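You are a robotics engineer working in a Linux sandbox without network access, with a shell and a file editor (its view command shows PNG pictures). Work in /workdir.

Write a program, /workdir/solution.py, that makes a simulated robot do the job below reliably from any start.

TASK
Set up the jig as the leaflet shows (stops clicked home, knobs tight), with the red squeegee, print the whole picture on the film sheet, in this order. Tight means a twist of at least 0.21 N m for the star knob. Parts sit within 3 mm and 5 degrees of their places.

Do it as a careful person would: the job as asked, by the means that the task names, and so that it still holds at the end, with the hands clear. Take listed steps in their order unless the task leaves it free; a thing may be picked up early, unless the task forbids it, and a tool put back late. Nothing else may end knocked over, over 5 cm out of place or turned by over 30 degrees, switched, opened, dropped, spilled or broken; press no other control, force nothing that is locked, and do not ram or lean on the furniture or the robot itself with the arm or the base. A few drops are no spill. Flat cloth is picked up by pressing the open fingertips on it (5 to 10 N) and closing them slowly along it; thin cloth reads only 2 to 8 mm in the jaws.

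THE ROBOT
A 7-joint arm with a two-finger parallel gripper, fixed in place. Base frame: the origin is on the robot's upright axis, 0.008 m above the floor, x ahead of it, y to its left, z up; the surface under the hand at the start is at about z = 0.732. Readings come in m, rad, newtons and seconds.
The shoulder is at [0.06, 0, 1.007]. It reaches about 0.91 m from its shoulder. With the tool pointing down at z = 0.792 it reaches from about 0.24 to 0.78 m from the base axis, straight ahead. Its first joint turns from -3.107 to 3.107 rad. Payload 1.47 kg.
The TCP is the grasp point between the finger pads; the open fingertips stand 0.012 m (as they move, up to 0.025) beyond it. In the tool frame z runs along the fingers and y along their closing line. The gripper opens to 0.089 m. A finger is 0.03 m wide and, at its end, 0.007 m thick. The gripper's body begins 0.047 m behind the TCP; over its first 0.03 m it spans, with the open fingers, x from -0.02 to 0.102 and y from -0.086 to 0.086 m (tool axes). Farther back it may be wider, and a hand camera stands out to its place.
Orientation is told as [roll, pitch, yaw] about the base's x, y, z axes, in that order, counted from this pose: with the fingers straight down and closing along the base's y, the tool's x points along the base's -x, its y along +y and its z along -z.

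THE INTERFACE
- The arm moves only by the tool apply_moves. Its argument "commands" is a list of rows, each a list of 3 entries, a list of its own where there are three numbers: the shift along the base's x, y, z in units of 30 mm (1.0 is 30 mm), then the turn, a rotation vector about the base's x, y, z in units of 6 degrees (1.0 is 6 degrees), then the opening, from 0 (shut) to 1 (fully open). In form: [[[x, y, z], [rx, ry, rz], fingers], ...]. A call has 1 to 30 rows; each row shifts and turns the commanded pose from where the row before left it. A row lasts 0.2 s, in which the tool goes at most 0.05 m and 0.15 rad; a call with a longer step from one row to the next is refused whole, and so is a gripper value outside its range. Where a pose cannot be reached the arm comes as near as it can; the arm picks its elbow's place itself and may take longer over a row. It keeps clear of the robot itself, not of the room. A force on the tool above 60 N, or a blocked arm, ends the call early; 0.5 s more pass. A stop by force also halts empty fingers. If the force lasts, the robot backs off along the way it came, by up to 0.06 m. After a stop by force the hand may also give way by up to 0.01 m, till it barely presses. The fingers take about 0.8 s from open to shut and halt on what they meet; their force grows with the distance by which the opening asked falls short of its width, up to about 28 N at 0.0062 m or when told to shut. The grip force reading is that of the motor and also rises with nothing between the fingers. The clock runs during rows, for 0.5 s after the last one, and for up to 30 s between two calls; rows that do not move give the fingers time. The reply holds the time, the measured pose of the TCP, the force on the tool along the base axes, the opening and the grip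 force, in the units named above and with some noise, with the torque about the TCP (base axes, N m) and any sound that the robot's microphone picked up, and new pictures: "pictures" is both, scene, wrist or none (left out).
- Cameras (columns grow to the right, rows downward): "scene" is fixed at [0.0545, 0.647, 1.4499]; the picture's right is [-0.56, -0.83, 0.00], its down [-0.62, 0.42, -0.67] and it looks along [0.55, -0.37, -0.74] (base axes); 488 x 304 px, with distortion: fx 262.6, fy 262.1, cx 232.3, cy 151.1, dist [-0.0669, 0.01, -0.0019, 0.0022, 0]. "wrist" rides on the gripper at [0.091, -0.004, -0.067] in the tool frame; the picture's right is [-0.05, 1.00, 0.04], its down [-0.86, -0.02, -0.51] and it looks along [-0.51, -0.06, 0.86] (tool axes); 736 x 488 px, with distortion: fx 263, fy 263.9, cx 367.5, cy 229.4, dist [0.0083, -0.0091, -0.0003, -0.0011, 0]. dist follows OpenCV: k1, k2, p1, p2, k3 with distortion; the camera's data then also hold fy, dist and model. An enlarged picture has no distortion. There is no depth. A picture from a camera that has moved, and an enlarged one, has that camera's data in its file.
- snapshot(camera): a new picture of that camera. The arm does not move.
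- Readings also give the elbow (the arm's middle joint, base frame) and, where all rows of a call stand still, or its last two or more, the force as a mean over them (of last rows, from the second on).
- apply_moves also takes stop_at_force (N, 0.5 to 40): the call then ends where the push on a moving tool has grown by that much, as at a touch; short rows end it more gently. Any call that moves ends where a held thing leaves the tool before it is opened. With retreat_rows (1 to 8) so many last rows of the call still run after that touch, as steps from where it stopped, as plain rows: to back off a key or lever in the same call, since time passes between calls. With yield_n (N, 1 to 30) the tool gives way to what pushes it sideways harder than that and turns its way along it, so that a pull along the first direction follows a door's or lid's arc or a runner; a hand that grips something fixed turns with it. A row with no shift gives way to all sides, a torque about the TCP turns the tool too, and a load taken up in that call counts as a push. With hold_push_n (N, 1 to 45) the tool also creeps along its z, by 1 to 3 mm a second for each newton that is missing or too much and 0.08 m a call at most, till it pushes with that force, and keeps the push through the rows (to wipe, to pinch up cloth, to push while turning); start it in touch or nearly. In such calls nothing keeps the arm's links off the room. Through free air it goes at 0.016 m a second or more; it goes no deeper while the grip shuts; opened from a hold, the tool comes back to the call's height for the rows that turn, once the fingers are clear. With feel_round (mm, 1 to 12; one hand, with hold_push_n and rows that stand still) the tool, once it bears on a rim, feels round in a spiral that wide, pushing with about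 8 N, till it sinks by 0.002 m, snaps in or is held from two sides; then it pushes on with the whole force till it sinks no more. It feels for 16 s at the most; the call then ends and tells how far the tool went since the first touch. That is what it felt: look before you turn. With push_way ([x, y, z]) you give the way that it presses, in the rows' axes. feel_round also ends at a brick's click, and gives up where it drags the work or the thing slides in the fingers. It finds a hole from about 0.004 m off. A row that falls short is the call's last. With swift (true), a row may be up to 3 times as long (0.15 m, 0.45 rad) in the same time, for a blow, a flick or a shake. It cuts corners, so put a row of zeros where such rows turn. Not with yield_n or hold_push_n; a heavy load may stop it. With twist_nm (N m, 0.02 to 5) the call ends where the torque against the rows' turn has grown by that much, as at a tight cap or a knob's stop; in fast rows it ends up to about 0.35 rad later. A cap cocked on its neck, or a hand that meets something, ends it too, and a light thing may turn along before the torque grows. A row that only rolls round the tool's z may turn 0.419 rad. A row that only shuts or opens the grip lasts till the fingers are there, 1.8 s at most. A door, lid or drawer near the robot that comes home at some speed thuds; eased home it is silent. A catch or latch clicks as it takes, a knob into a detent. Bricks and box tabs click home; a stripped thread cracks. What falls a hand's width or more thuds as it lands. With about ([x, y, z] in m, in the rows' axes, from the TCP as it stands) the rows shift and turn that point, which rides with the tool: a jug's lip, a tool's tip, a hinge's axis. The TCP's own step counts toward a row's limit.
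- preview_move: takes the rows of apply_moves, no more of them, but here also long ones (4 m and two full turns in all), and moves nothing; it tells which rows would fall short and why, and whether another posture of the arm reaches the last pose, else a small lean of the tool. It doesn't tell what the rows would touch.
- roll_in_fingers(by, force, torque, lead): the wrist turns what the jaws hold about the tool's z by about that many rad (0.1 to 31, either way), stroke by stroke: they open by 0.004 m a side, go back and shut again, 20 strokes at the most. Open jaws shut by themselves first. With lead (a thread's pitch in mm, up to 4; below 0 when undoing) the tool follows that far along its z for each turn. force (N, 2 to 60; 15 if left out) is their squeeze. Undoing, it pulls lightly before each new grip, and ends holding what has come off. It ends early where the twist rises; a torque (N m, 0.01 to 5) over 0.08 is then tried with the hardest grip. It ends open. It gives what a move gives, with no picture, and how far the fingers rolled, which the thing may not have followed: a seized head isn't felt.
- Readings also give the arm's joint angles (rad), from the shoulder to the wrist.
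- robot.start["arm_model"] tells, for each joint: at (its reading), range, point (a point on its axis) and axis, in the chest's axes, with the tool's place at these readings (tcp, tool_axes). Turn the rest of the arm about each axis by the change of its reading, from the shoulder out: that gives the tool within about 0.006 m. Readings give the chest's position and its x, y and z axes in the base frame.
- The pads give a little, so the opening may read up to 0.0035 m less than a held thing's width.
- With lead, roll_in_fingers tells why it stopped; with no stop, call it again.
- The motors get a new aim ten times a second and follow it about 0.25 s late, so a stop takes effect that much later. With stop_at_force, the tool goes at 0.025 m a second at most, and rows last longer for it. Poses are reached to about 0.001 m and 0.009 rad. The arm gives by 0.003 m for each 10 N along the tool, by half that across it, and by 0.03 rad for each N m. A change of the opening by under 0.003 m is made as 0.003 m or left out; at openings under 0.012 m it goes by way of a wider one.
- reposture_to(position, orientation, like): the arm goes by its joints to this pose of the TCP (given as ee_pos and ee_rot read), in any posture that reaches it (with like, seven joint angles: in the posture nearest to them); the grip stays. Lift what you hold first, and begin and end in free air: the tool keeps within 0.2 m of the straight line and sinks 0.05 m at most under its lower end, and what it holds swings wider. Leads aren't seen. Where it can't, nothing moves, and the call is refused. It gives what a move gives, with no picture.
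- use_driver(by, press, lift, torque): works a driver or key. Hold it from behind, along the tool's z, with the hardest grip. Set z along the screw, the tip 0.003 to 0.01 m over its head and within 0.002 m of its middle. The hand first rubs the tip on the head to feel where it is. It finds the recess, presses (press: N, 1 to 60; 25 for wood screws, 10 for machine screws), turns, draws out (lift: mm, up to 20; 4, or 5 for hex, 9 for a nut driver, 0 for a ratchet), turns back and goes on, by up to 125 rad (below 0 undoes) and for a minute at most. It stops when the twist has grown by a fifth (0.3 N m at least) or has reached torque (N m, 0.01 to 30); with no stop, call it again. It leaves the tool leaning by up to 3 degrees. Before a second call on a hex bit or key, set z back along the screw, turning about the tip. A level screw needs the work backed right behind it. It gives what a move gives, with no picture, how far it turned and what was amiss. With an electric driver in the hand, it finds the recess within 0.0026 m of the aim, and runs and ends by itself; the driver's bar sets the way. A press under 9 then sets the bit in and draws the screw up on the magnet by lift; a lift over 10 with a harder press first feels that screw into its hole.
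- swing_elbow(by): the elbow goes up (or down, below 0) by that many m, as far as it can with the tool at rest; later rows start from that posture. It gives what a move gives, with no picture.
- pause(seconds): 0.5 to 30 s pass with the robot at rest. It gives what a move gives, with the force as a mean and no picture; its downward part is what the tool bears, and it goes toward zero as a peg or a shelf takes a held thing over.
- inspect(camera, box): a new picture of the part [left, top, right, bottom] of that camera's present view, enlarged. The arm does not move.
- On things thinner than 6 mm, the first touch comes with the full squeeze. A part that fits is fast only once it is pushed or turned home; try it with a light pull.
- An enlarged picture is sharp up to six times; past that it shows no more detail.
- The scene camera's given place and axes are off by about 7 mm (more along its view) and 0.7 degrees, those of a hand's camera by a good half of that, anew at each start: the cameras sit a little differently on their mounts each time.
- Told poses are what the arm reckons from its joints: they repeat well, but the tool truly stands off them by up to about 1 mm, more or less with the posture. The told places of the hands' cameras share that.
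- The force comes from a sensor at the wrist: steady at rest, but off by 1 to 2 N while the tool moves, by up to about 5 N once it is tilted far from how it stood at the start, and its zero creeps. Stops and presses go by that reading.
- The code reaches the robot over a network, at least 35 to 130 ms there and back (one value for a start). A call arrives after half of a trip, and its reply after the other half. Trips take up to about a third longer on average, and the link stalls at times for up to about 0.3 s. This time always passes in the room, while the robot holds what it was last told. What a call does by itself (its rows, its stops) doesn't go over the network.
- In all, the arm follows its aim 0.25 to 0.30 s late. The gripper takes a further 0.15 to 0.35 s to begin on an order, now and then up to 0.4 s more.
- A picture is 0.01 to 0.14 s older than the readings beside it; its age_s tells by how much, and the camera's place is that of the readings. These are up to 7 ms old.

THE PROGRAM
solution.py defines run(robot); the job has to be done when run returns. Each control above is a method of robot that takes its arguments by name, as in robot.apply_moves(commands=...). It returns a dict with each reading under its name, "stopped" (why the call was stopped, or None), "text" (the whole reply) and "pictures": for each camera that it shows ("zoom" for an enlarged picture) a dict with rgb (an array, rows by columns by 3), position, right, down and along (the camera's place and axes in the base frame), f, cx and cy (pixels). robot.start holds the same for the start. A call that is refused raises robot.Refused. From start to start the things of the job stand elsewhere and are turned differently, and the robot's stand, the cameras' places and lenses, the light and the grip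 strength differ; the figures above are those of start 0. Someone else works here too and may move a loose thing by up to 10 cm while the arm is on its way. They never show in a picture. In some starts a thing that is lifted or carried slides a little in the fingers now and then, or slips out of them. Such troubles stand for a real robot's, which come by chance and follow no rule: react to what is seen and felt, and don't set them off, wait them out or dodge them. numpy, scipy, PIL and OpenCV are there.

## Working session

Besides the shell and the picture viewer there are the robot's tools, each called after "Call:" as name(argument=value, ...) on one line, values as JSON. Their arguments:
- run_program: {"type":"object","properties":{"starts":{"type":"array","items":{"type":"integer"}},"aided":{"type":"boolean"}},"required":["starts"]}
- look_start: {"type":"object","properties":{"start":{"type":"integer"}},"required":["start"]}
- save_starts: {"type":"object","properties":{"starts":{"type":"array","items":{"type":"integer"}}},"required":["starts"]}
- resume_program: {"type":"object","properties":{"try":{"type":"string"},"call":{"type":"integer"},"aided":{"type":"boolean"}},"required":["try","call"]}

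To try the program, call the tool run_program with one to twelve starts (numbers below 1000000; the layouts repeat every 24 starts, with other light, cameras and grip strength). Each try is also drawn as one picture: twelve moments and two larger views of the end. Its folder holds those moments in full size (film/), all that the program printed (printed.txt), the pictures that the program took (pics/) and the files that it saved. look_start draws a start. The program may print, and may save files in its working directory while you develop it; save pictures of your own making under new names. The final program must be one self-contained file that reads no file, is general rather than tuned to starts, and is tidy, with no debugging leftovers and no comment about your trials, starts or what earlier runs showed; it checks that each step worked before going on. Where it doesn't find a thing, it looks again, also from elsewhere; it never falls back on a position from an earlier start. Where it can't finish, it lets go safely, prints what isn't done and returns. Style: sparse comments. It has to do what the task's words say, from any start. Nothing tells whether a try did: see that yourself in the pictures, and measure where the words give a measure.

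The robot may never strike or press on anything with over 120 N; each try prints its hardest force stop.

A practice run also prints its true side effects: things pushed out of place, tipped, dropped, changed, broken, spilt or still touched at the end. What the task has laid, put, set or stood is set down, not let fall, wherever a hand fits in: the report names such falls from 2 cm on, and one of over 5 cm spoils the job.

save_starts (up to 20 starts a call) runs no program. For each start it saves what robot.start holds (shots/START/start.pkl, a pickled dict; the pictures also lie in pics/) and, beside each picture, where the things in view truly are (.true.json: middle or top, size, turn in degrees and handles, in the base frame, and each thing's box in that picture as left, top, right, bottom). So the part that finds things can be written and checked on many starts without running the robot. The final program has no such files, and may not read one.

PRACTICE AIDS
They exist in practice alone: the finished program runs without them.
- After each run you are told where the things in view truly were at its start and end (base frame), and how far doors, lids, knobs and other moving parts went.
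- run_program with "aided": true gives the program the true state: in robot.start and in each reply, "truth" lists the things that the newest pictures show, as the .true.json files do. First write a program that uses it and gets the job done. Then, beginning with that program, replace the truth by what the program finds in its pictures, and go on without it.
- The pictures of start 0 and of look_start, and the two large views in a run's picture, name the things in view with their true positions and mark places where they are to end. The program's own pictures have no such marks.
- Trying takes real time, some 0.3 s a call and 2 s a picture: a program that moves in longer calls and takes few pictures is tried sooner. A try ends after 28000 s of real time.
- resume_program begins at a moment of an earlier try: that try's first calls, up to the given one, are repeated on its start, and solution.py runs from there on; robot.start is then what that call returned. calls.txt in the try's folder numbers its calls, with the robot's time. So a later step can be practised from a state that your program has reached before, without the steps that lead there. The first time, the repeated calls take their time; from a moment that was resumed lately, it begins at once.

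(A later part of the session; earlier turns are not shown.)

```bash
cd /workdir && cat src/h_hand.py src/i_grip.py src/k_eye.py src/m_job.py
```

```text
def skin(near, far, gap):
    """Points on the surface between two rectangles across the tool's z, each as ((x0, x1), (y0, y1), z)."""
    low, high = (np.array([[r[0][k], r[1][k], r[2]] for r in (near, far)]) for k in (0, 1))
    spans = np.r_[np.abs(high - low).max(0)[:2], max(norm(low[1] - low[0]), norm(high[1] - high[0]))]
    s = np.stack(np.meshgrid(*[np.linspace(0, 1, int(span / gap) + 2) for span in spans]), -1).reshape(-1, 3)
    s = s[np.any((s == 0) | (s == 1), 1)]
    low, high = (ends[0] + s[:, 2:] * (ends[1] - ends[0]) for ends in (low, high))
    return low + s * (high - low)


class Hand:
    """The hand as points in the tool frame; the fourth column is the room that each should be given."""

    def __init__(self, bracket):
        def roomy(points, room):
            return np.c_[points, np.full(len(points), room)]

        def both(x, y):
            return (-x, x), (-y, y)

        body = np.r_[skin((*both(0.025, 0.05), -0.047), (*both(0.038, 0.05), -0.153), 0.008),
                     skin(((-0.056, -0.03), (-0.018, 0.018), -0.081), ((-0.056, -0.03), (-0.018, 0.018), -0.12), 0.008),
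                     bracket(skin((*both(0.014, 0.014), 0), (*both(0.014, 0.014), -0.028), 0.007))]
        stalk = np.linspace([0.035, 0, -0.12], bracket([0, 0, -0.014]), 12)
        wrist = rings((40, -155), (56, -168), (45, -185), (48, -205), (48, -225), (48, -245), (48, -265), (35, -290), sides=24)
        self.rigid = np.r_[roomy(body, 0.005), roomy(stalk, 0.014), roomy(wrist, 0.012)]
        self.known = {}

    def points(self, width):
        width = round(width, 3)
        if width not in self.known:
            tip, h = tip_reach(width), width / 2
            pad, back = ((-0.0155, 0.0155), (h, h + 0.007)), ((-0.009, 0.009), (h, h + 0.0145))
            finger = np.r_[skin(((-0.013, 0.013), pad[1], tip), (*pad, tip - 0.0025), 0.003),
                           skin((*pad, tip - 0.0025), (*pad, tip - 0.041), 0.004),
                           skin((*back, tip - 0.008), (*back, tip - 0.041), 0.005)]
            knee = h + 0.052 - 0.22 * h
            links = np.r_[skin(((-0.015, 0.015), (h + 0.002, h + 0.016), tip - 0.041),
                               ((-0.015, 0.015), (0.014 + 0.45 * h, 0.03 + 0.65 * h), -0.047), 0.006),
                          skin(((-0.007, 0.007), (h + 0.005, h + 0.018), tip - 0.045),
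                               ((-0.007, 0.007), (h + 0.02, knee), tip - 0.072), 0.006),
                          skin(((-0.007, 0.007), (0.04, knee), tip - 0.072), ((-0.007, 0.007), (0.04, knee), tip - 0.09), 0.008)]
            side = np.r_[np.c_[finger, np.zeros(len(finger))], np.c_[links, np.full(len(links), 0.002)]]
            self.known[width] = np.r_[side, side * [1, -1, 1, 1], self.rigid]
        return self.known[width]


def pinch(point, yaw, lean, width, below, aside=0.0):
    """The tool's pose that has the point amid the pads, with their lowest corner that far below it."""
    R, slant = tool_axes(yaw, lean), max(abs(lean), 1e-6)
    forward = level(yaw) if lean <= 0 else -level(yaw)
    front = min(below / np.tan(slant), 0.031 / np.cos(slant) - below * np.tan(slant))
    corner = point - below * UP - forward * (front - below * np.tan(slant)) / 2
    return Pose(corner + aside * level(yaw) - R @ vec(-0.0155 if lean > 0 else 0.0155, 0, tip_reach(width)), R)
LEANS = (0, 0.25, -0.25, 0.5, -0.5, 0.8)


class Grip:
    """A way to hold a thing: `hold` is the thing's pose in the tool frame."""

    def __init__(self, thing, tool, width, cost, rough=False):
        self.hold, self.width, self.cost, self.rough = tool.inv() * thing.pose, width, cost, rough
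        self.opening = width + 0.014

    def tool(self, pose):
        return pose * self.hold.inv()


def plain_grips(thing, leans=LEANS):
    """Grips from above, with the hand leaning by these angles about its closing line."""
    pose, both = thing.pose, vec(0, np.pi)
    if thing.kind == "screen":
        ways = [(pose([0, y, 0.001]), pose.yaw + both, 0.025, 0.009, (0, -0.015, 0.015, -0.03, 0.03), 0) for y in (-0.1025, 0.1025)]
        ways.append((pose([-0.1325, 0, 0.001]), pose.yaw + both + np.pi / 2, 0.025, 0.009, (0,), 0.5))
    elif thing.kind == "bar":
        ways = [(pose.p, pose.yaw + both, 0.04, 0.003, (0, -0.01, 0.01, -0.02, 0.02, -0.035, 0.035), 0)]
    elif thing.kind == "squeegee":
        ways = [(pose([0, 0, 0.033]), pose.yaw + both + np.pi / 2, 0.022, 0.016, (0,), 0)]
    elif thing.lying:
        radius, height = ROUND[thing.kind]
        yaws = heading(pose.R[:, 2]) + both
        ways = [(pose.p, yaws, 2 * radius, radius - 0.002, (0, -0.006, 0.006, -0.011, 0.011), 0),
                (pose.p, yaws + np.pi / 2, height, radius - 0.003, (0, -0.006, 0.006, -0.011, 0.011), 0.3)]
    elif thing.kind == "knob":
        ways = [(pose([0, 0, 0.007]), pose.yaw + np.arange(6) * np.pi / 3, 0.029, 0.009, (0,), 0)]
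    else:
        radius, height = ROUND[thing.kind]
        ways = [(pose.p + (height / 2 - 0.008) * UP, np.arange(12) * np.pi / 6, 2 * radius, 0.008, (0, -0.008, 0.008), 0)]
    return [Grip(thing, pinch(point, yaw, lean, width, below, aside), width, cost + abs(lean) + 25 * abs(aside))
            for point, yaws, width, below, asides, cost in ways for yaw in yaws for aside in asides for lean in leans]


def raising_grips(thing):
    """Slanting grips on a lying part, from which a quarter turn of the wrist stands it up."""
    radius, height = ROUND[thing.kind]
    pose, yaw = thing.pose, heading(thing.pose.R[:, 2])
    point = pose([0, 0, height / 2 - 0.0045])
    return [Grip(thing, pinch(point, yaw + flip, lean, 2 * radius, radius - 0.0012), 2 * radius, cost)
            for flip, lean, cost in ((0, 1.0, 0), (0, 0.87, 0.2), (np.pi, -0.52, 0.3))]


def rough_grip(thing, yaw, lean, tilt, aside, depth):
    """A grip askew, good only for getting a part out of a tight place; the last three run from -1 to 1."""
    point = thing.pose.p
    if thing.kind == "bar":
        yaw -= wrap(yaw - thing.pose.yaw, np.pi)
        below, sideways, along = 0.003, 0.0, 0.095 * aside
    else:
        radius, height = ROUND[thing.kind]
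        sideways, along = 0.25 * tilt, 0.012 * aside
        below = radius - 0.003 + 0.0015 * depth if thing.lying else 0.007 + 0.002 * depth
        point = point if thing.lying else point + (height / 2 - 0.004) * UP
    width = np.ptp(thing.pose(thing.corners) @ level(yaw + np.pi / 2))
    tool = Pose(point, turn(sideways * level(yaw))) * pinch(np.zeros(3), yaw, lean, width, below, along)
    askew = abs(np.sin(2 * (yaw - heading(thing.pose.R[:, 2])))) if thing.lying else 0.0
    return Grip(thing, tool, width, 0.3 * (abs(lean) + tilt ** 2 + aside ** 2 + askew) + 0.1 * (1 - depth), True)


def working_grips(thing):
    """The grips from which the thing can go to its place."""
    return [] if thing.upside_down else raising_grips(thing) if thing.lying else plain_grips(thing)


def upright(R):
    """These axes, turned the shortest way till the third points up."""
    return turn(unit(np.cross(R[:, 2], UP)) * np.arccos(np.clip(R[2, 2], -1, 1))) @ R
class Eye:
    def __init__(self, arm):
        self.arm = arm
        self.mount = Pose()
        self.lens = View(arm.robot.start["pictures"]["wrist"], None, arm.pose)
        self.bracket = arm.pose.inv() * self.lens.told

    def camera(self, tool):
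        return tool * self.bracket * self.mount

    def tool_for(self, place, axes):
        """The tool's pose that puts the camera at this place."""
        return Pose(place - axes @ (self.bracket * self.mount).p, axes)

    def look(self):
        picture = self.arm.robot.snapshot(camera="wrist")["pictures"]["wrist"]
        return View(picture, self.mount, self.arm.pose, self.arm.width)

    def zoom(self, point, radius):
        pixels = self.lens.project(point + radius * np.r_[np.eye(3), -np.eye(3)], self.camera(self.arm.pose))
        size = self.lens.size
        half = size / 2 * np.clip((np.ptp(pixels, axis=0) / size).max(), 1 / 6, 0.95)
        middle = np.clip(pixels.mean(0), half, size - half)
        box = [int(v) for v in np.r_[middle - half, middle + half]]
        picture = self.arm.robot.inspect(camera="wrist", box=box)["pictures"]["zoom"]
        return View(picture, self.mount, self.arm.pose, self.arm.width)
class Mover:
    """Moving over the table without touching anything."""

    def __init__(self, robot):
        self.robot = robot
        self.arm = Arm(robot)
        self.kin = self.arm.kin
        self.eye = Eye(self.arm)
        self.hand = Hand(self.eye.bracket)
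        self.jig = self.bench = None
        self.table = 0.75
        self.held = self.hold = self.origin = self.span = None

    def outline(self, width, held=None, hold=None):
        """The points of the hand, and of what it holds, in the tool frame."""
        points = self.hand.points(width)
        if held is None:
            return points
        extra = hold(held.points())
        return np.r_[points, np.c_[extra, np.zeros(len(extra))]]

    def room(self, tool, points, skip=(), floor=0.0):
        """The gap that these points of the hand leave to the things and to a floor that high above the table."""
        placed = tool(points[:, :3])
        above = np.min(placed[:, 2] - points[:, 3]) - self.table - floor
        if self.bench is None:
            return above - 0.12
        return above if above < 0 else self.bench.gap(placed, points[:, 3], (self.held, *skip))

    def reach(self, tool, margin=0.12):
        """The joint angles for the pose if the arm gets there with its forearm clear, else None."""
        q = None if self.kin.overreach(tool, 0.008) else self.kin.solve(tool, margin)
        if q is None or self.bench is None:
            return q
        _, points, axes = self.kin.forward(q)
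        wrist = self.kin.wrist(points, axes)
        forearm = np.linspace(wrist, wrist + axes[4] * ((points[3] - wrist) @ axes[4]), 12)
        skip = [self.held, *self.bench.all("column")]
        clear = wrist[2] > self.table + 0.08 and self.bench.gap(forearm, np.full(12, 0.075), skip) > 0
        return q if clear else None

    def way(self, goal, step, swing):
        """Straight up, across at the lowest height that is clear, and straight down."""
        arm = self.arm
        points = self.outline(max(arm.width, arm.opening), self.held, self.hold)
        for top in min(arm.aim.p[2], goal.p[2]) + np.arange(0, 0.42, 0.015):
            a, b = (pose.raised(max(0.0, top - pose.p[2])) for pose in (arm.aim, goal))
            if all(self.room(pose, points, floor=0.035) > 0.01 for pose in [a, b] + arm.arc(a, b, 0.015, 0.1)):
                up = arm.line(arm.aim, a, step) + [a] if top > arm.aim.p[2] else []
                down = [b] + arm.line(b, goal, step) if top > goal.p[2] else []
                return [self.kin.drawn_in(pose) for pose in up + arm.arc(a, b, step, swing) + down]
        raise Failed("no clear way")

    def travel(self, goal):
        arm = self.arm
        step, swing = (0.025, 0.1) if self.held else (0.04, 0.13)
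        stopped = arm.follow(self.way(goal, step, swing), 2)
        if stopped == OUT_OF_REACH:
            high = self.table + 0.3
            arm.move(arm.aim.raised(max(0.0, high - arm.aim.p[2])))
            arm.reposture(goal.raised(max(0.0, high - goal.p[2])))
            stopped = arm.follow(self.way(goal, step, swing), 2)
        if stopped or norm(arm.pose.p - goal.p) > 0.015:
            raise Failed(f"the arm did not arrive ({stopped})")
        if arm.catch_up():
            arm.move(goal, rest=1)

    def nearest(self, tools, points, room, skip=()):
        """Of these poses, one that has room and is reached with little turning of the wrist; the earlier the better."""
        costs = []
        for k, tool in enumerate(tools):
            q = self.reach(tool) if self.room(tool, points, skip) > room else None
            if q is not None:
                costs.append((abs(q[6] - self.arm.joints[6]) + 6 * k / len(tools), k))
        if not costs:
            raise Failed("the hand has no room there")
        return tools[min(costs)[1]]

    def press(self, point, force):
        """Presses on the point with the shut fingertips. Returns how far above it they were stopped."""
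        tools = [pinch(point, self.jig.yaw + k * np.pi / 4, lean, 0.0, 0.0) for lean in (0, 0.15, -0.15, 0.3, -0.3) for k in range(8)]
        tool = self.nearest([t.raised(0.008) for t in tools], self.hand.points(0.0), 0.003).raised(-0.008)
        self.arm.opening = 0.0
        self.travel(tool.raised(0.018))
        self.arm.jaws(0.0)
        self.arm.move(tool.raised(-0.006 - 0.0005 * force), 0.002, stop_at_force=force)
        height = self.arm.height_over(tool)
        self.arm.rise(0.01)
        return height


class Looker(Mover):
    """Finding the things."""

    def look(self):
        view = self.eye.look()
        return self.bench.balance(view) if self.bench else view

    def zoom(self, point, radius):
        return self.bench.balance(self.eye.zoom(point, radius))

    def hover(self, place):
        """Puts the camera there, looking down."""
        bearing = self.kin.bearing(place)
        for lean, roll in itertools.product((0.45, 0.2, 0.0, 0.7, -0.2), (0, 1.2, -1.2, 2.4, -2.4)):
            tool = self.eye.tool_for(place, tool_axes(bearing + np.pi + roll, lean))
            if self.room(tool, self.hand.points(OPEN), floor=0.04) > 0.015 and self.reach(tool, 0.2) is not None:
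                self.arm.opening = OPEN
                return self.travel(tool)
        raise Failed("no pose to look from")

    def look_down(self, place):
        self.hover(place)
        return self.look()

    def find_jig(self):
        z = 0.758
        hints = [spot_jig(view, z) for view in (View(self.robot.start["pictures"]["scene"]), self.eye.lens)]
        spots = [pose.p for _, pose in sorted(hints, key=lambda hint: -hint[0])]
        spots += [self.kin.shoulder + 0.45 * level(bearing) for bearing in (0.3, -0.4, 1.0, -1.1)]
        for spot in spots:
            view = self.look_down(vec(spot[0], spot[1], z + 0.36))
            guess = spot_jig(view, z)[1]
            fits = [fit_jig([view], guess * flip, Pose(), (8, 4, 2)) for flip in (Pose(), Pose([-0.016, 0, 0], rz(np.pi)))]
            jig, mount, share = max(fits, key=lambda fit: fit[2])
            views = self.calibrate(view, jig) if share > 0.85 else None
            if views:
                return views
        raise Failed("the jig is not to be seen")

    def calibrate(self, first, jig):
        """Pictures from all round fix both the jig's pose and the camera's true place on the hand."""
        views = [first]
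        self.table = jig.p[2] - PLATE_HEIGHT
        yaw = self.kin.bearing(jig.p) + np.pi
        for roll, x, y, h, lean in ((-1.4, 0.02, 0.05, 0.16, 0), (-2.5, 0.06, -0.03, 0.16, 0), (-0.1, 0.03, 0, 0.18, -0.2),
                                    (1.4, 0.02, -0.05, 0.16, 0), (2.5, 0.05, 0.03, 0.16, 0)):
            tool = Pose(jig([x, y, h]), tool_axes(yaw + roll, lean))
            if self.kin.solve(tool) is not None:
                self.travel(tool)
                views.append(self.look())
        jig, mount, share = fit_jig(views, jig, Pose(), (10, 4, 2, 2))
        log('jig', share, jig.p, jig.yaw, turn_of(jig.R), mount.p, turn_of(mount.R))
        if share < 0.85:
            return None
        self.jig, self.eye.mount = Pose(jig.p, rz(jig.yaw)), mount
        self.table = jig.p[2] - PLATE_HEIGHT
        self.bench = Bench(self.jig, self.kin.shoulder)
        return [self.bench.balance(view) for view in views]

    def find_leaflet(self):
        for roll, y in ((2.75, 0.03), (2.5, -0.03), (-2.6, 0)):
            place = self.jig([0.04, y, 0.28])
            tool = Pose(place, tool_axes(self.kin.bearing(place) + np.pi + roll, -0.5))
            if not self.bench.all("leaflet") and self.reach(tool) is not None:
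                self.travel(tool)
                self.bench.find_leaflet(self.look())
        if not self.bench.all("leaflet"):
            raise Failed("the leaflet is not to be seen")

    def survey(self):
        first = self.find_jig()[0]
        self.find_leaflet()
        places = ((0.05, 0.37), (0.25, -0.12), (0.22, -0.40), (-0.06, -0.45), (-0.14, -0.18))
        views = [self.look_down(self.jig([x, y, 0.31])) for x, y in places] + [first]
        self.bench.find_squeegee(views)
        for view in views:
            self.bench.update(view)
        log('plate', self.press(self.jig([-0.138, 0, 0]), 4))

    def search(self, kind):
        """Looks over the table bit by bit, beginning near the hand, till such a thing shows."""
        places = [self.jig([x, y, 0.24]) for x in (-0.13, 0.06, 0.25) for y in np.arange(-0.58, 0.6, 0.185)]
        views = []
        for place in sorted(places, key=lambda p: norm(p - self.arm.pose.p)):
            try:
                views.append(self.look_down(place))
            except Failed:
                continue
            self.bench.update(views[-1])
            if kind == "squeegee":
                self.bench.find_squeegee(views)
            if self.bench.loose(kind):
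                return
        raise Failed(f"no {kind} is to be seen")

    def fit(self, thing, reaches, **freedom):
        """A copy of the thing, fitted to a new picture, and that picture."""
        view = self.zoom(thing.pose.p, 0.035) if thing.kind in ROUND else self.look()
        image, new = shade(view, thing.kind), Thing(thing.kind, thing.pose)
        if thing.kind == "screen":
            new.quality = fit_mesh(view, image, new, reaches, **freedom)
        else:
            valid = view.clear > 0 if thing is self.held else self.bench.open_to(view, thing.kind)
            new.quality = min(fit_outline(view, image, valid, new, reaches, **freedom), cover(view, image, valid, new)[1])
        log('fit', thing.kind, round(new.quality, 2), ((new.pose.p - thing.pose.p) * 1000).round(1), turn_of(new.pose.R @ thing.pose.R.T).round(3), off_truth(self, new))
        return new, view

    def refit(self, thing):
        new, view = self.fit(thing, (0.005, 0.002, 0.001))
        if new.quality < 0.6:
            thing.quality = 0.0
            raise Failed(f"the {thing.kind} is not where it was")
        thing.pose = new.pose
        return view

    def vantage(self, thing, wanted=lambda way: True):
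        """A pose from which the camera has a free, slanting view of the thing."""
        tools = []
        for slope, k in itertools.product((0.85, 1.05, 0.65, 1.3), range(16)):
            way = np.cos(slope) * level(k * np.pi / 8) + np.sin(slope) * UP
            ray = thing.pose.p + np.arange(0.02, 0.2, 0.004)[:, None] * way
            if wanted(way) and self.bench.gap(ray, np.full(len(ray), 0.008), [thing]) > 0:
                tools.append(self.eye.tool_for(thing.pose.p + 0.22 * way, tool_axes(heading(-way), slope - 0.95)))
        return self.nearest(tools, self.hand.points(OPEN), 0.015)

    def find_hole(self, stop):
        """Tells a stop's ends apart: the hole shows as a dark spot amid one of them."""
        self.arm.opening = OPEN
        try:
            tool = self.vantage(stop, lambda way: abs(way @ stop.pose.R[:, 2]) > 0.47)
        except Failed:
            return
        self.travel(tool)
        view = self.refit(stop)
        end = np.sign(stop.pose.local(view.pose.p)[2])
        xs = np.arange(-28, 29) * 0.25 * MM
        face = view.plan(stop.pose * Pose([0, 0, 0.0105 * end]), xs, xs)[0][..., 0]
        face, r = cv2.GaussianBlur(face, (0, 0), 2), np.hypot(xs[:, None], xs)
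        share = face[r < 0.002].min() / np.median(face[(r > 0.0045) & (r < 0.0065)])
        if (share < 0.72) == (end > 0):
            stop.pose = stop.pose * Pose(R=TOOL_DOWN)
        stop.way_known = True
        log('hole', share, way_truth(stop))

    def find(self, kind):
        """A loose thing of this kind, as it is seen now from above."""
        for _ in range(5):
            if not self.bench.loose(kind):
                self.search(kind)
            thing = min(self.bench.loose(kind), key=lambda t: t.failures + max(0, 0.8 - t.quality) + norm(t.pose.p - self.arm.pose.p))
            place = thing.pose.p + (0.21 if kind in ROUND else 0.28) * UP + 0.04 * bool(thing.failures) * level(2 * thing.failures)
            thing.quality = min(thing.quality, 0.8)
            self.bench.update(self.look_down(place))
            if thing in self.bench.things:
                try:
                    self.refit(thing)
                    if kind == "stop" and not thing.way_known:
                        self.find_hole(thing)
                    if kind == "screen" and not thing.way_known:
                        raise Failed("the ink's end is not to be told")
                    return thing
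                except Failed:
                    thing.failures += 1
                    if thing.failures > 1:
                        self.bench.forget(thing)
        raise Failed(f"no {kind} is clearly seen")
```

```bash
cd /workdir && cat src/n_handle.py src/p_job.py
```

```text
class Handler(Looker):
    """Taking things and putting them down."""

    def strain(self, tool, points, skip, least):
        """What it costs to have the hand there, as tight places and stretched joints do."""
        room = self.room(tool, points, skip)
        q = self.reach(tool) if room > least else None
        if q is None:
            return np.inf
        return 200 * max(0.0, 0.006 - room) + 0.05 * abs(q[6]) + max(0.0, 0.7 - q[3]) + 2 * max(0.0, 0.35 - abs(q[5]))

    def effort(self, thing, grip, skip=()):
        """What it costs to take the thing with this grip; sets how wide the fingers open for it."""
        least = np.inf
        for slack, extra in ((0.014, 0), (0.007, 0.4)):
            if extra < least:
                cost = extra + self.strain(grip.tool(thing.pose), self.hand.points(grip.width + slack), [thing, *skip], 0.002)
                if cost < least:
                    least, grip.opening = cost, grip.width + slack
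        return grip.cost + least

    def best_grip(self, thing, grips, most=1.5):
        best = None
        for grip in sorted(grips, key=lambda g: g.cost):
            effort = self.effort(thing, grip) if grip.cost < most else np.inf
            if effort < most:
                most, best = effort, grip
        return best

    def choose(self, thing, grips, places, most=3.0):
        """The best grip and place that go together, or None. places(grip) gives poses for the thing."""
        best = None
        for grip in sorted(grips, key=lambda g: g.cost):
            effort = self.effort(thing, grip) if grip.cost < most else np.inf
            for place in places(grip) if effort < most else ():
                cost = effort + self.strain(grip.tool(place), self.hand.points(grip.width + 0.009), [thing], 0.0015)
                cost += 0.03 * norm(turn_of(place.R @ thing.pose.R.T))
                if cost < most:
                    most, best = cost, (grip, place)
        return best

    def tight_grip(self, thing):
        """The rough grip that leaves the hand most room."""
        def badness(x):
            grip = rough_grip(thing, *x)
            tool = grip.tool(thing.pose)
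            room = self.room(tool, self.hand.points(grip.width + 0.007), [thing])
            return grip.cost + 300 * max(0.0, 0.005 - room) + 1000 * max(0.0, 0.0025 - room) + 300 * self.kin.overreach(tool, 0.012)

        bounds = [(-np.pi, np.pi), (-0.8, 0.9)] + [(-1, 1)] * 3
        for seed in range(0 if thing.kind in ("screen", "squeegee") else 3):
            grip = rough_grip(thing, *differential_evolution(badness, bounds, maxiter=30, popsize=10, polish=False,
                                                             seed=seed + 4 * thing.failures).x)
            if self.effort(thing, grip) < np.inf:
                return grip
        return None

    def turned(self, grip, pose, count=12):
        """The pose turned about the upright in steps that square the hand with the jig."""
        first = self.jig.yaw - split(grip.tool(pose).R)[0]
        return [Pose(pose.p, rz(first + k * 2 * np.pi / count) @ pose.R) for k in range(count)]

    def free_spots(self, thing):
        """Bare places of the table within easy reach, the best first."""
        spots = []
        for x, y in itertools.product(np.arange(-0.12, 0.32, 0.025), np.arange(-0.6, 0.55, 0.025)):
            spot = self.bench.top([x, y, 0])
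            if 0.3 < self.kin.radius(spot) < 0.68:
                gap = self.bench.gap(spot[None], np.zeros(1), [thing], 0.08)
                if gap > 0.035:
                    spots.append((0.1 * norm(spot - thing.pose.p) + 0.1 * abs(self.kin.radius(spot) - 0.5) - gap, spot))
        return [spot for _, spot in sorted(spots, key=lambda s: s[0])]

    def take(self, thing, grip):
        arm = self.arm
        thing.failures += 1
        arm.opening = grip.opening
        self.travel(grip.tool(thing.pose).raised(0.045))
        self.refit(thing)
        tool = grip.tool(thing.pose)
        if self.room(tool, self.hand.points(grip.opening), [thing]) < 0.0005:
            raise Failed(f"the fingers have no room beside the {thing.kind}")
        arm.move(tool.raised(0.035), rest=1)
        if arm.move(tool, 0.005, rest=1, stop_at_force=6) and arm.height_over(tool) > 0.003:
            raise Failed(f"the fingers met something beside the {thing.kind}")
        arm.jaws(0.0)
        if not -0.004 < arm.width - grip.width < 0.003:
            arm.jaws(max(grip.opening, arm.width + 0.006))
            raise Failed(f"the fingers missed the {thing.kind}")
        miss = arm.pose.inv() * tool
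        self.held, self.hold = thing, slide(grip.hold, [miss.p[0], miss.p[2], turn_of(miss.R)[1]])
        self.origin, self.span = thing.pose, arm.width
        thing.failures -= 1

    def has_slid(self):
        """Sees how the held thing sits between the pads."""
        thing, tool = self.held, self.arm.pose
        if self.arm.width < self.span - 0.006:
            raise Failed(f"the {thing.kind} slipped out")
        thing.pose = tool * self.hold
        new, _ = self.fit(thing, (0.008, 0.004, 0.002, 0.001), spread=(0.002, 0.002, 0.05),
                          move=lambda pose, x: tool * slide(tool.inv() * pose, x))
        shift = np.linalg.norm(new.pose(new.corners) - thing.pose(new.corners), axis=1).max()
        log('slid', shift, off_truth(self, thing))
        if new.quality < 0.4 or shift < (0.002 if thing.kind in ROUND else 0.004):
            return False
        thing.pose, self.hold = new.pose, tool.inv() * new.pose
        return True

    def carry(self, place, height, look=True):
        """Brings the held thing that high above the place. Returns the tool's pose that has it at the place."""
        for _ in range(3):
            self.travel((place * self.hold.inv()).raised(height))
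            if not (look and self.has_slid()):
                return place * self.hold.inv()
        raise Failed(f"the {self.held.kind} keeps sliding in the fingers")

    def release(self, place):
        thing = self.held
        self.arm.jaws(self.arm.width + 0.009)
        thing.pose, self.held = place, None
        self.arm.rise(0.045)
        return thing

    def set_down(self, place, look=True):
        tool = self.carry(place, 0.018, look)
        self.arm.move(tool.raised(-0.008), 0.003, stop_at_force=4)
        self.release(place)

    def make_room(self, thing, neighbours=True):
        """Moves the thing to a bare place where a working grip can be taken; else moves what hems it in."""
        def good(pose):
            there = Thing(thing.kind, pose)
            if self.bench.gap(pose(points), np.zeros(len(points)), [thing]) < 0.015 or not self.bench.bears(pose(points)):
                return False
            return there.upside_down or any(self.effort(there, g, [thing]) < 0.4 for g in working_grips(there) if g.cost < 0.1)

        old, points = thing.pose, thing.points()
        grip = self.best_grip(thing, plain_grips(thing, [-0.55])) if thing.upside_down else None
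        if grip:
            axes, rise = turn(np.pi / 2 * grip.tool(old).R[:, 1]) @ old.R, ROUND[thing.kind][0]
        else:
            axes, rise = old.R, old.p[2] - self.bench.ground(old.p, thing)
            grip = self.best_grip(thing, plain_grips(thing)) or self.tight_grip(thing)
        for spot in self.free_spots(thing)[:40] if grip else ():
            places = list(filter(good, (Pose(spot + rise * UP, rz(k * np.pi / 6) @ axes) for k in range(12))))
            plan = self.choose(thing, [grip], lambda _: places, np.inf)
            if plan:
                self.take(thing, grip)
                return self.set_down(plan[1], look=not grip.rough)
        near = [(t.distance(old(points)).min(), k, t) for k, t in enumerate(self.bench.all("bar", *ROUND)) if not t.fixed and t is not thing]
        if neighbours and not grip and near and min(near)[0] < 0.05:
            return self.make_room(min(near)[2], False)
        thing.failures += 1
        raise Failed(f"no way to take the {thing.kind}")

    def fetch(self, kind, places):
        """Takes up a thing of this kind so that it can go to one of places(thing, grip). Returns that place."""
        for _ in range(4):
            thing = self.find(kind)
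            grips = working_grips(thing) if thing.way_known or kind != "stop" else []
            plan = self.choose(thing, grips, lambda grip: places(thing, grip))
            if plan:
                self.take(thing, plan[0])
                return plan[1]
            self.make_room(thing)
        raise Failed(f"no way to take the {kind}")

    def let_go(self):
        """Puts back what is still held, and lifts the hand clear."""
        thing = self.held
        self.arm.jaws(self.arm.opening)
        self.arm.rise(0.06 if self.arm.pose.p[2] < self.table + 0.11 else 0.0)
        if thing and self.arm.width < 0.004:
            self.bench.forget(thing)
            self.held = None
        elif thing:
            self.set_down(self.origin)
TWIST = 0.3
PRINT_FORCE = 12.5


class Job(Handler):
    def slip_on(self, tool, slack):
        """Lowers the held part onto its pin, feeling for the hole if it lands on the tip."""
        arm = self.arm
        arm.move(tool.raised(-0.006), 0.004, stop_at_force=4)
        for force, radius in ((6, 4), (12, 7)):
            if arm.height_over(tool) > slack and arm.width > self.span - 0.006:
                arm.push(force, feel_round=radius)
        log('slip_on', arm.height_over(tool))
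        if arm.height_over(tool) > 2 * slack or arm.width < self.span - 0.006:
            raise Failed(f"the {self.held.kind} did not go on")

    def confirm(self, thing, spot, within):
        """Sees that the part sits at its place, and from then on counts it as part of the jig."""
        self.refit(thing)
        if norm((thing.pose.p - spot)[:2]) > within:
            raise Failed(f"the {thing.kind} is not at its place")
        thing.pose, thing.fixed = Pose(spot, thing.pose.R), True

    def standing_at(self, spot):
        """The ways a round part can be held upright at the spot, high enough for the fingers to clear the plate."""
        def places(thing, grip):
            pose = Pose(spot, upright(thing.pose.R))
            lowest = grip.tool(pose)(self.hand.points(grip.width)[:, :3])[:, 2].min()
            return self.turned(grip, pose.raised(max(0.0, self.jig.p[2] + 0.002 - lowest)))
        return places

    def fit_stop(self, pin):
        spot = self.jig(pin + 0.0105 * UP)
        place = self.fetch("stop", self.standing_at(spot))
        self.slip_on(self.carry(place, 0.02), 0.002)
        stop = self.release(Pose(spot, place.R))
        self.arm.heard.clear()
        for force in (8, 22, 40):
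            height = self.press(spot + 0.0105 * UP, force)
            log('stop pressed', height, self.arm.heard)
            if self.arm.heard or abs(height) > 0.006:
                break
        if abs(height) > 0.002:
            self.bench.forget(stop)
            raise Failed("the stop did not click home")
        stop.fixed = True

    def lay_screen(self):
        arm, home = self.arm, self.jig.raised(STRIP_HEIGHT + 0.0125)
        clear = self.jig.R @ vec(-0.0025, -0.0025, 0)
        place = self.fetch("screen", lambda thing, grip: [home.shifted(clear)])
        tool = self.carry(place, 0.055)
        arm.move(tool.raised(-0.006), 0.004, stop_at_force=7)
        log('screen down', arm.height_over(tool))
        if abs(arm.height_over(tool)) > 0.005:
            raise Failed("the screen does not lie flat")
        arm.move(arm.aim.shifted(-clear + 0.0005 * UP), 0.001, stop_at_force=6)
        screen = self.release(home)
        self.hover(self.jig([0, 0, 0.26]))
        self.refit(screen)
        if np.abs(screen.pose(screen.corners) - home(screen.corners)).max() > 0.0025:
            raise Failed("the screen is not against its stops")
        screen.fixed = True

    def fit_spacer(self, stud):
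        spot = self.jig(stud + 0.0135 * UP)
        place = self.fetch("spacer", self.standing_at(spot))
        self.slip_on(self.carry(place, STUD_HEIGHT + 0.01), 0.005)
        self.confirm(self.release(Pose(spot, place.R)), spot, 0.004)

    def lay_bar(self, y):
        spot = self.jig([0, y, 0.0325])
        place = self.fetch("bar", lambda thing, grip: [Pose(spot, rz(self.jig.yaw + a)) for a in (0, np.pi)])
        self.slip_on(self.carry(place, 0.034), 0.004)
        self.confirm(self.release(place), spot, 0.004)

    def set_knob(self, stud):
        spot = self.jig(stud + 0.056 * UP)
        place = self.fetch("knob", self.standing_at(spot))
        self.slip_on(self.carry(place, 0.018), 0.002)
        self.confirm(self.release(place), spot, 0.004)

    def tighten(self, stud):
        arm, knob = self.arm, min(self.bench.all("knob"), key=lambda t: norm(t.pose.p - self.jig(stud)))
        tools = [pinch(knob.pose.p, knob.pose.yaw + k * np.pi / 3, 0, 0.03, 0.004) for k in range(6)]
        tool = self.nearest(tools, self.hand.points(0.045), 0.002, [knob])
        arm.opening = 0.045
        self.travel(tool.raised(0.03))
        arm.move(tool, 0.005, rest=1, stop_at_force=6)
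        for _ in range(5):
            stopped = arm.screw(31, torque=TWIST)
            if stopped:
                break
        arm.rise(0.03)
        knob.pose = Pose(self.jig(stud + 0.0495 * UP), knob.pose.R)
        height = self.press(knob.pose.p + 0.013 * UP, 3)
        log('knob top', height)
        knob.pose = knob.pose.raised(height)
        if "torque asked" not in (stopped or "") or abs(height) > 0.002:
            raise Failed("the knob is not tight")

    def print_picture(self):
        arm = self.arm
        start = self.jig([0.108, 0, 0.0545])
        place = self.fetch("squeegee", lambda thing, grip: [Pose(start, rz(self.jig.yaw + a)) for a in (0, np.pi)])
        tool = self.carry(place, 0.035)
        save_state(self, 'print')
        arm.move(tool.raised(-0.008), 0.004, stop_at_force=5)
        if abs(arm.height_over(tool)) > 0.005:
            raise Failed("the lip did not reach the mesh")
        stroke = [arm.aim] * 4 + arm.line(arm.aim, arm.aim.shifted(-0.19 * self.jig.R[:, 0]), 0.0075)
        stopped = arm.follow(stroke, hold_push_n=PRINT_FORCE)
        arm.rise(0.05)
        if stopped:
            raise Failed("the stroke was cut short")
        self.slip_on(self.carry(self.origin, 0.06), 0.004)
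        self.release(self.origin)
        self.look_down(self.jig([0, 0, 0.26]))
        self.zoom(self.jig.p, 0.08)

    def steps(self):
        yield "look over the table", self.survey, ()
        yield from ((f"stop {k + 1}", self.fit_stop, (pin,)) for k, pin in enumerate(PINS))
        yield "screen", self.lay_screen, ()
        yield from ((f"spacer {k + 1}", self.fit_spacer, (stud,)) for k, stud in enumerate(STUDS))
        yield from ((f"bar {k + 1}", self.lay_bar, (stud[1],)) for k, stud in enumerate(STUDS[::2]))
        for k, stud in enumerate(STUDS):
            yield f"knob {k + 1}", self.set_knob, (stud,)
            yield f"tighten knob {k + 1}", self.tighten, (stud,)
        yield "print", self.print_picture, ()

    def attempt(self, step, args, tries=5):
        """Returns None once the step has worked, else why its last try failed."""
        for _ in range(tries):
            try:
                return step(*args)
            except (Failed, self.robot.Refused) as error:
                why = str(error)
                log('FAILED', step.__name__, why)
                snap(self)
            if step != self.let_go:
                self.attempt(self.let_go, (), 3)
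        return why

    def work(self):
        steps = list(self.steps())
        for k, (name, step, args) in enumerate(steps):
            log('STEP', k, name); k and save_state(self, f's{k}')
            why = self.attempt(step, args)
            if why:
                print(f"Not done ({why}):", ", ".join(name for name, _, _ in steps[k:]))
                return
        print("The jig is set up and the picture is printed.")
```

```bash
cd /workdir && for f in dev/build.sh dev/dbg.py dev/tap.py dev/full.py dev/lib.py dev/sub.py dev/t_see.py dev/e.sh dev/l.sh dev/p.py dev/x1.py; do echo "#### $f"; cat $f; done; ls runs
```

```text
#### dev/build.sh
#!/bin/bash
# build.sh [extra file]: debug build
cd /workdir
(for f in src/*.py; do cat $f; echo; echo; done; cat dev/dbg.py dev/tap.py $@) > solution.py
python3 -m py_compile solution.py
#### dev/dbg.py


import pickle, time
def true_jig(truth):
    f = [t for t in truth if t['name'] == 'film sheet'][0]
    c = np.array(f['own_corners']); e = c[2] + c[3] - c[0] - c[1]
    return Pose(c.mean(0), rz(heading(e))) * Pose([0.008, 0, 0])
#### dev/tap.py


import sys, traceback
np.set_printoptions(suppress=True, precision=4, linewidth=200)
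_log = open('log.txt', 'w')
G = {'n': 0, 'truth': None, 'job': None}
def log(*a):
    print(*a, file=_log, flush=True)
_print = print
def print(*a, **k):
    _print(*a, **k)
    if 'file' not in k: _print('>>', *a, file=_log, flush=True)
class Tap:
    def __init__(s, r):
        s.r = r; s.start = r.start; s.Refused = r.Refused; G['truth'] = r.start.get('truth')
    def __getattr__(s, name):
        def call(**kw):
            G['n'] += 1
            who = '/'.join(f.name for f in traceback.extract_stack()[:-1] if f.filename == __file__ and f.name not in ('run', '_run', 'follow', '<lambda>', 'work', 'attempt', 'fetch', 'move', 'look', 'zoom', 'fit'))
            try: d = getattr(s.r, name)(**kw)
            except s.Refused as e:
                log(G['n'], who, name, 'REFUSED', e); raise
            if 'truth' in d: G['truth'] = d['truth']
            job = G['job']
            if 'ee_pos' in d:
                J = getattr(job, 'jig', None) or Pose()
                known = ('time_s', 'ee_', 'force:', 'ft_', 'grip_', 'grasp_', 'joint', 'elbow', 'chest')
                extra = [l for l in d['text'].splitlines() if not l.startswith(known)]
                o = {k: (len(v) if k == 'commands' else np.round(v, 3).tolist()) for k, v in kw.items()}
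                log(G['n'], f"{d['time_s']:.0f}s", who, '' if name == 'apply_moves' else name, ' '.join(f'{k[:7]}={v}' for k, v in o.items()), 'p', (J.local(d['ee_pos']) * 1000).round(1), 'r', d['ee_rot'],
                    'F', (np.array(d['force']) @ J.R).round(1), 'T', (np.array(d['ft_torque']) @ J.R).round(2), f"w{d['grip_width']*1000:.1f} g{d['grasp_force']}", 'q', np.round(d['joint angles'], 1), *extra)
            for cam, pic in (d.get('pictures') or {}).items():
                a = job.arm; m = job.eye.mount; J = getattr(job, 'jig', None) or Pose()
                nm = f"i{G['n']:04d}"
                pickle.dump(dict(pic, rgb=cv2.imencode('.jpg', pic['rgb'], [cv2.IMWRITE_JPEG_QUALITY, 98, cv2.IMWRITE_JPEG_SAMPLING_FACTOR, cv2.IMWRITE_JPEG_SAMPLING_FACTOR_444])[1], p=a.pose.p, R=a.pose.R, width=a.width, q=a.joints, mount=(m.p, m.R), jig=(J.p, J.R), truth=d.get('truth'), who=who, cam=kw.get('camera'), kind=cam), open(nm + '.pkl', 'wb'))
                log(G['n'], who, 'PIC', nm)
            return d
        return call
def save_state(w, name):
    d = dict(jig=(w.jig.p, w.jig.R), mount=(w.eye.mount.p, w.eye.mount.R), colours=w.bench.colours, aim=(w.arm.aim.p, w.arm.aim.R), opening=w.arm.opening, n=G['n'],
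             things=[(t.kind, t.pose.p, t.pose.R, t.quality, np.abs(t.corners).max() / np.abs(np.concatenate(PIECES[t.kind])).max(), t.fixed, t.way_known) for t in w.bench.things],
             start={k: v for k, v in w.robot.start.items()}, held=w.held and (w.bench.things.index(w.held), w.hold.p, w.hold.R, w.origin.p, w.origin.R, w.span))
    d['start'] = dict(d['start'], pictures={k: dict(v, rgb=v['rgb'].shape) for k, v in d['start']['pictures'].items()}); pickle.dump(d, open(name + '.state', 'wb')); log('STATE', name, 'after call', G['n'])
def load_state(robot, blob, cls=None):
    d = pickle.loads(blob); r = Tap(robot); now = r.start; r.start = d['start']
    for v in r.start['pictures'].values():
        if isinstance(v['rgb'], tuple): v['rgb'] = np.zeros(v['rgb'], np.uint8)
    w = G['job'] = (cls or Work)(r); w.arm.read(now if 'ee_pos' in now else r.pause(seconds=0.5)); w.arm.aim = Pose(*d['aim']); w.arm.opening = d['opening']; G['n'] += d['n']
    w.jig = Pose(*d['jig']); w.table = w.jig.p[2] - PLATE_HEIGHT; w.eye.mount = Pose(*d['mount']); w.bench = Bench(w.jig, w.kin.shoulder); w.bench.colours = d['colours']; w.bench.things = []
    for k, p, R, q, size, f, wk in d['things']:
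        t = Thing(k, Pose(p, R), q, size); t.fixed, t.way_known = f, wk; w.bench.things.append(t)
    if d.get('held'): i, p, R, op, oR, w.span = d['held']; w.held, w.hold, w.origin = w.bench.things[i], Pose(p, R), Pose(op, oR)
    return w
def truth_of(t):
    c = [x for x in G['truth'] or [] if x['name'].endswith(t.kind)]
    return min(c, key=lambda x: norm(x['centre'] - t.pose.p)) if c else None
def scene_zoom(w, p, half=41):
    S = View(w.robot.start['pictures']['scene']); c = np.clip(S.project(p), [half + 1, half * .63 + 1], S.size - [half + 1, half * .63 + 1])
    w.robot.inspect(camera='scene', box=[int(c[0] - half), int(c[1] - half * .63), int(c[0] + half), int(c[1] + half * .63)])
def off_truth(w, t):
    x = truth_of(t)
    if not x: return ''
    d = np.array(x['centre']) - t.pose.p
    return f"TRUE-off {'tool' if w.held else 'jig'} {((d @ (w.arm.pose.R if w.held else w.jig.R)) * 1000).round(1)} tilt {x['tilt']}"
def way_truth(t):
    x = truth_of(t)
    return x and f"TRUE-way {level(np.radians(x['yaw'])) @ t.pose.R[:, 2]:.2f}"
def snap(w):
    w.robot.snapshot(camera='wrist'); scene_zoom(w, w.arm.pose.p, 60)
#### dev/full.py
Work = Job
def run(robot):
    G['job'] = w = Job(Tap(robot))
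    try: w.work()
    except Exception: log(traceback.format_exc()); print('CRASH', traceback.format_exc()[-300:])
#### dev/lib.py
import glob,sys,os,json
for _f in sorted(glob.glob('/workdir/src/*.py'))+['/workdir/dev/dbg.py']:
    exec(compile(open(_f).read(),_f,'exec'))
np.set_printoptions(suppress=True,precision=4,linewidth=180,legacy='1.25')
def load(f,mount=None):
    d=pickle.load(open(f,'rb'))
    if d['rgb'].ndim<3: d['rgb']=cv2.imdecode(d['rgb'],1)
    if d.get('cam')=='scene':
        v=View(d); v.d=d; return v
    v=View(d,mount or (Pose(*d['mount']) if 'mount' in d else None),Pose(d['p'],d['R']),d.get('width',OPEN)); v.d=d; v.J=Pose(*d['jig']) if 'jig' in d else None; v.name=f; return v
def show(ims,nc=1,out='/workdir/v/a.png'):
    ims=[np.clip(i if i.ndim==3 else np.dstack([i]*3),0,255).astype(np.uint8)[:,:,::-1] for i in ims]
    h=max(i.shape[0] for i in ims); w=max(i.shape[1] for i in ims)
    ims=[np.pad(i,((0,h-i.shape[0]),(0,w-i.shape[1]),(0,0))) for i in ims]
    while len(ims)%nc: ims.append(ims[0]*0)
    cv2.imwrite(out,np.vstack([np.hstack(ims[i:i+nc]) for i in range(0,len(ims),nc)]))
def dots(im,px,c=(0,255,0),r=1):
    for p in np.reshape(px,(-1,2)): cv2.circle(im,tuple(int(v) for v in np.round(np.clip(p,-9999,9999)*16)),int(r*16),c,-1,cv2.LINE_AA,4)
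    return im
def views(run): return [load(f) for f in sorted(glob.glob(f'/workdir/runs/{run}/i*.pkl'))]
def grid(v,F,hx,hy,cell,g=0.01,gain=1.4):
    xs=np.arange(-round(hx/cell),round(hx/cell)+1)*cell; ys=np.arange(-round(hy/cell),round(hy/cell)+1)*cell
    im=v.plan(F,xs,ys)[0]*gain
    for i,x in enumerate(xs):
        if abs(wrap(x,g))<cell/2: im[i,::(6 if abs(x)>1e-6 else 2)]=(0,255,0)
    for i,x in enumerate(ys):
        if abs(wrap(x,g))<cell/2: im[::(6 if abs(x)>1e-6 else 2),i]=(0,255,0)
    return im
def tr(v,name): return [t for t in v.d['truth'] if name in t['name']]
def tpose(t): return Pose(t['centre'],rz(np.radians(t['yaw'])))
def offline(path,cls):
    cwd=os.getcwd(); os.chdir('/tmp'); exec(open('/workdir/dev/tap.py').read(),globals()); os.chdir(cwd)
    globals()['log']=_print; globals()['print']=_print
    blob=open(path,'rb').read()
    class R: start=pickle.loads(blob)['start']; Refused=ValueError
    return load_state(R,blob,cls)
#### dev/sub.py
def sub(f,a,b):
    f='/workdir/src/'+[x for x in __import__('os').listdir('/workdir/src') if x.startswith(f)][0] if len(f)==1 else f
    s=open(f).read(); assert s.count(a)>=1,(f,a); open(f,'w').write(s.replace(a,b,1))
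def redef(f,name,new):
    import re,os
    f='/workdir/src/'+[x for x in os.listdir('/workdir/src') if x.startswith(f)][0]
    L=open(f).read().split('\n'); i=[k for k,l in enumerate(L) if re.match(rf' *def {name}\(',l)][0]; ind=len(L[i])-len(L[i].lstrip()); j=i+1
    while j<len(L) and (not L[j].strip() or len(L[j])-len(L[j].lstrip())>ind): j+=1
    while not L[j-1].strip(): j-=1
    open(f,'w').write('\n'.join(L[:i]+(new.strip('\n').split('\n') if new else [])+L[j+(not new):]))
#### dev/t_see.py
exec(open('dev/lib.py').read())
import collections
def log(*a): pass
Q=collections.defaultdict(list); F=collections.defaultdict(list); crops=[]
def crop(v,im,t,label):
    c=v.project(t.pose.p); M=np.float32([[2,0,60-2*c[0]],[0,2,60-2*c[1]]]); a=cv2.warpAffine(255*(v.rgb/255)**.7,M,(120,120)); b=np.dstack([cv2.warpAffine(im*255,M,(120,120))]*3)
    dots(b,(v.project(t.pose(t.outline(v,40)[0]))-c)*2+60,(255,0,0),.6); o=np.ascontiguousarray(np.hstack([a,b]).astype(np.uint8)); cv2.putText(o,label,(2,11),0,.4,(0,255,0),1); crops.append(o)
for run in sys.argv[2:]:
    V=[v for v in views(run)[:14] if v.d['kind']=='wrist']; J=V[-1].J
    M=Pose(*V[8].d['mount'])
    for v in V: v.remount(M)
    B=Bench(V[8].J,vec(.06,0,1))
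    for v in V: B.balance(v)
    old=run<'009'; S=[V[0]]+(V[6:11] if old else V[7:12])
    B.find_squeegee(S); B.find_leaflet(V[11] if old else V[6])
    T={(t['name'].split()[-1],tuple(t['centre'])):t for v in V for t in v.d['truth']}
    s=B.all('squeegee')[0]; x=[t for k,t in T.items() if k[0]=='squeegee'][0]; o=f"sq {((s.pose.p-x['centre'])*1000).round(1)} {wrap(np.degrees(s.pose.yaw)-x['yaw']-90,180):.1f} q{s.quality:.2f}"
    best=collections.defaultdict(float)
    for v in S:
        for kind in sys.argv[1].split(','):
            im=shade(v,kind)
            for t in B.spot(v,im,B.open_to(v,kind),kind):
                if not B.in_sight(v,t): continue
                k=min([k for k in T if k[0]==kind],key=lambda k:norm(k[1]-t.pose.p)); d=norm(k[1]-t.pose.p)
                if d<.004 and t.lying==(kind=='stop') and not t.upside_down:
                    Q[kind].append(t.quality); best[k]=max(best[k],t.quality)
                    if t.quality<.65: crop(v,im,t,f'{t.quality:.2f}')
                elif t.quality>.5: F[kind].append((round(t.quality,2),round(d,3))); crop(v,im,t,f'F{t.quality:.2f} {t.pose.R[2,2]:.0f}')
    print(run,o,' '.join(f'{k[0][:2]}{best[k]:.2f}' for k in sorted(T) if k[0] in sys.argv[1]))
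for k in Q: print(k,len(Q[k]),np.percentile(Q[k],[5,25,50,75]).round(2),F[k])
show(crops[:48],6)
#### dev/e.sh
#!/bin/bash
# e.sh run [from-step] [to-step]: events only
awk -v a="${2:-0}" -v b="${3:-99}" '/^STEP/{s=$2} s>=a && s<=b' /workdir/runs/$1/log.txt | awk '/^[0-9]+ .* PIC /{p=$1; next} /^[0-9]+ [0-9]+s /{if ($0 ~ /heard|left the|out of reach|blocked|above 60|slipp|REFUSED/) {i=match($0,/heard|stopped|out of reach/); print $1,$2,$3,substr($0,i,150)}; next} /^STATE/{next} /^(fit|FAILED|STEP)/{print p, $0; next} {print}' | sed -E 's/  +/ /g; s/\[ /[/g; s/([0-9]\.[0-9]{4})[0-9]+/\1/g; s/np.float(64|32)//g; s/TRUE-off/T/' | cut -c1-${4:-170}
#### dev/l.sh
#!/bin/bash
# l.sh [run] [lines]
r=${1:-$(ls /workdir/runs | tail -1)}
grep -v ' PIC ' /workdir/runs/$r/log.txt | sed -e 's/the force on the tool changed by as much as was asked.*/FORCE/; s/mean force/mF/; s/  */ /g; s/\[ /[/g; s/command=/n/; s/ r \[[^]]*\]//; s/ q \[[^]]*\]//' | cut -c1-${3:-260} | tail -${2:-60}
#### dev/p.py
exec(open('/workdir/dev/lib.py').read())
# p.py run ncols width [numbers]
run=sys.argv[1] if sys.argv[1]!='-' else sorted(os.listdir('/workdir/runs'))[-1]
fs=sorted(glob.glob(f'/workdir/runs/{run}/i*.pkl'))
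def wanted(n): return any((int(a.split('-')[0])<=n<=int(a.split('-')[-1])) for a in sys.argv[4:])
if sys.argv[4:]: fs=[f for f in fs if wanted(int(f[-8:-4]))]
W=int(sys.argv[3]); out=[]
for f in fs:
    im=load(f).rgb; im=cv2.resize(im,(W,int(W*im.shape[0]/im.shape[1])),interpolation=cv2.INTER_AREA); im=255*(im/255)**0.75
    im=np.ascontiguousarray(im.astype(np.uint8)); cv2.putText(im,f[-8:-4],(3,14),0,0.5,(255,255,0),1); out.append(im)
show(out,int(sys.argv[2]))
#### dev/x1.py
class Work(Handler): pass
def jt(w,t):
    x=truth_of(t)
    if x: log('TRUTH',t.kind,(w.jig.local(x['centre'])*1000).round(1),x['yaw']-np.degrees(w.jig.yaw),x['tilt'])
def run(robot):
    w=load_state(robot,open('/workdir/runs/015_start0/s4.state','rb').read()); arm=w.arm; J=w.jig; B=w.bench
    for t in B.things: t.pose.p[2]+=0.00065
    w.table+=0.00065; B.top.p[2]+=0.00065
    t=min(B.loose('spacer'),key=lambda t:norm(t.pose.p-J.p-[-.1,-.1,0])); stud=J(STUDS[2])
    grip,place=w.choose(t,plain_grips(t,(0,)),lambda g:w.turned(g,Pose(stud+UP*0.0135),4))
    w.take(t,grip); P=place*w.hold.inv(); log('hold',w.hold.p); w.zoom(t.pose.p,0.025); t.pose=place
    w.travel(P.raised(0.07)); w.zoom(stud+UP*0.065,0.035)
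    save_state(w,'s9')
    A=arm.aim; out=[]
    for ax in (0,1):
        for d in [0,0,0.2,0.4,0.6,0.8,1,1.2,1.4,1.6,1.8,2,2,1.7,1.4,1.1,.8,.5,.2,0,5,0,5,0,-5,0,-5,0]:
            arm.follow([A.shifted(np.eye(3)[ax]*d*MM)],1); log('ERR',ax,d,((arm.pose.p-A.p)*1000).round(1),(turn_of(arm.pose.R@A.R.T)*1000).round(0))
    for i in range(4):
        arm.follow([A.raised(0.005),A.raised(0.005),A],1); log('ERRZ',((arm.pose.p-A.p)*1000).round(1),(turn_of(arm.pose.R@A.R.T)*1000).round(0))
    for off in ((2,0),(0,2),(-2,-1.5)):
        Q=P.shifted(vec(*off,0)*MM)
        arm.move(Q.raised(0.056),0.01,rest=1)
        arm.move(Q.raised(0.04),0.003,stop_at_force=4); log('z',arm.pose.p[2]-P.p[2])
        arm.follow([arm.aim]*3,hold_push_n=5,feel_round=4); log('z',arm.pose.p[2]-P.p[2]); w.zoom(stud+UP*0.03,0.035); jt(w,t)
        arm.aim=arm.pose
        arm.follow([arm.aim]*2)
        arm.move(arm.aim.raised(P.p[2]+0.07-arm.aim.p[2]),0.01,rest=2); log('DRIFT',(arm.pose.p-arm.aim.p)*1000); arm.aim=arm.pose; w.zoom(stud+UP*0.065,0.035)
002_start1
004_start0
005_start0
007_start0
007_start3
007_start9
008_start1
008_start10
008_start2
008_start4
008_start5
008_start6
008_start7
008_start8
009_start0
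010_start0
011_start0
012_start0
013_start0
014_start0
015_start0
016_start0
017_start0
018_start0
019_start0
020_start0
020_start1
020_start2
021_start0
```

```bash
cd /workdir && time python3 dev/t_see.py spacer,knob 008_start{1,2,4,5,7,8,10} 021_start0
```

```text
008_start1 sq [-2.1  2.9 -0.9] 0.4 q0.60 kn0.69 kn0.85 kn0.80 kn0.85 sp0.55 sp1.00 sp0.68 sp0.65
008_start2 sq [ 0.5  1.6 -0.6] 0.4 q0.70 kn0.00 kn1.00 kn0.91 kn0.86 sp1.00 sp1.00 sp1.00 sp0.93
008_start4 sq [-4.7  0.7 -1.5] -0.1 q0.47 kn0.91 kn0.92 kn0.81 kn0.89 sp1.00 sp0.70 sp0.97 sp1.00
008_start5 sq [-1.   3.  -1.4] 0.6 q0.56 kn0.91 kn0.70 kn0.94 kn0.92 sp0.90 sp0.79 sp0.87 sp0.78
008_start7 sq [-0.7 -2.1 -0.6] -0.9 q0.37 kn0.83 kn1.00 kn0.84 kn0.87 sp0.52 sp0.75 sp0.24 sp0.65
008_start8 sq [0.  4.3 0.1] 2.1 q0.53 kn0.94 kn0.92 kn0.93 kn0.94 sp1.00 sp1.00 sp1.00 sp0.97
008_start10 sq [ 0.8  3.5 -1.2] 0.7 q0.55 kn0.98 kn1.00 kn0.93 kn0.91 sp0.75 sp0.70 sp0.92 sp1.00
021_start0 sq [-2.3  1.2 -0.1] 0.4 q0.52 kn0.99 kn0.98 kn0.78 kn0.89 sp0.51 sp0.61 sp0.70 sp0.81
spacer 82 [0.36 0.56 0.75 0.93] [(0.69, 0.113), (0.67, 0.102), (0.66, 0.092), (0.58, 0.091), (0.66, 0.466), (0.55, 0.497), (0.57, 0.52), (0.69, 0.532), (0.53, 0.007), (0.74, 0.006), (0.6, 0.009), (0.55, 0.007)]
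knob 78 [0.69 0.76 0.83 0.91] [(0.88, 0.004), (0.82, 0.005), (0.86, 0.004), (0.51, 0.497), (0.52, 0.004)]
real	3m16.128s
user	3m11.023s
sys	0m2.194s
```

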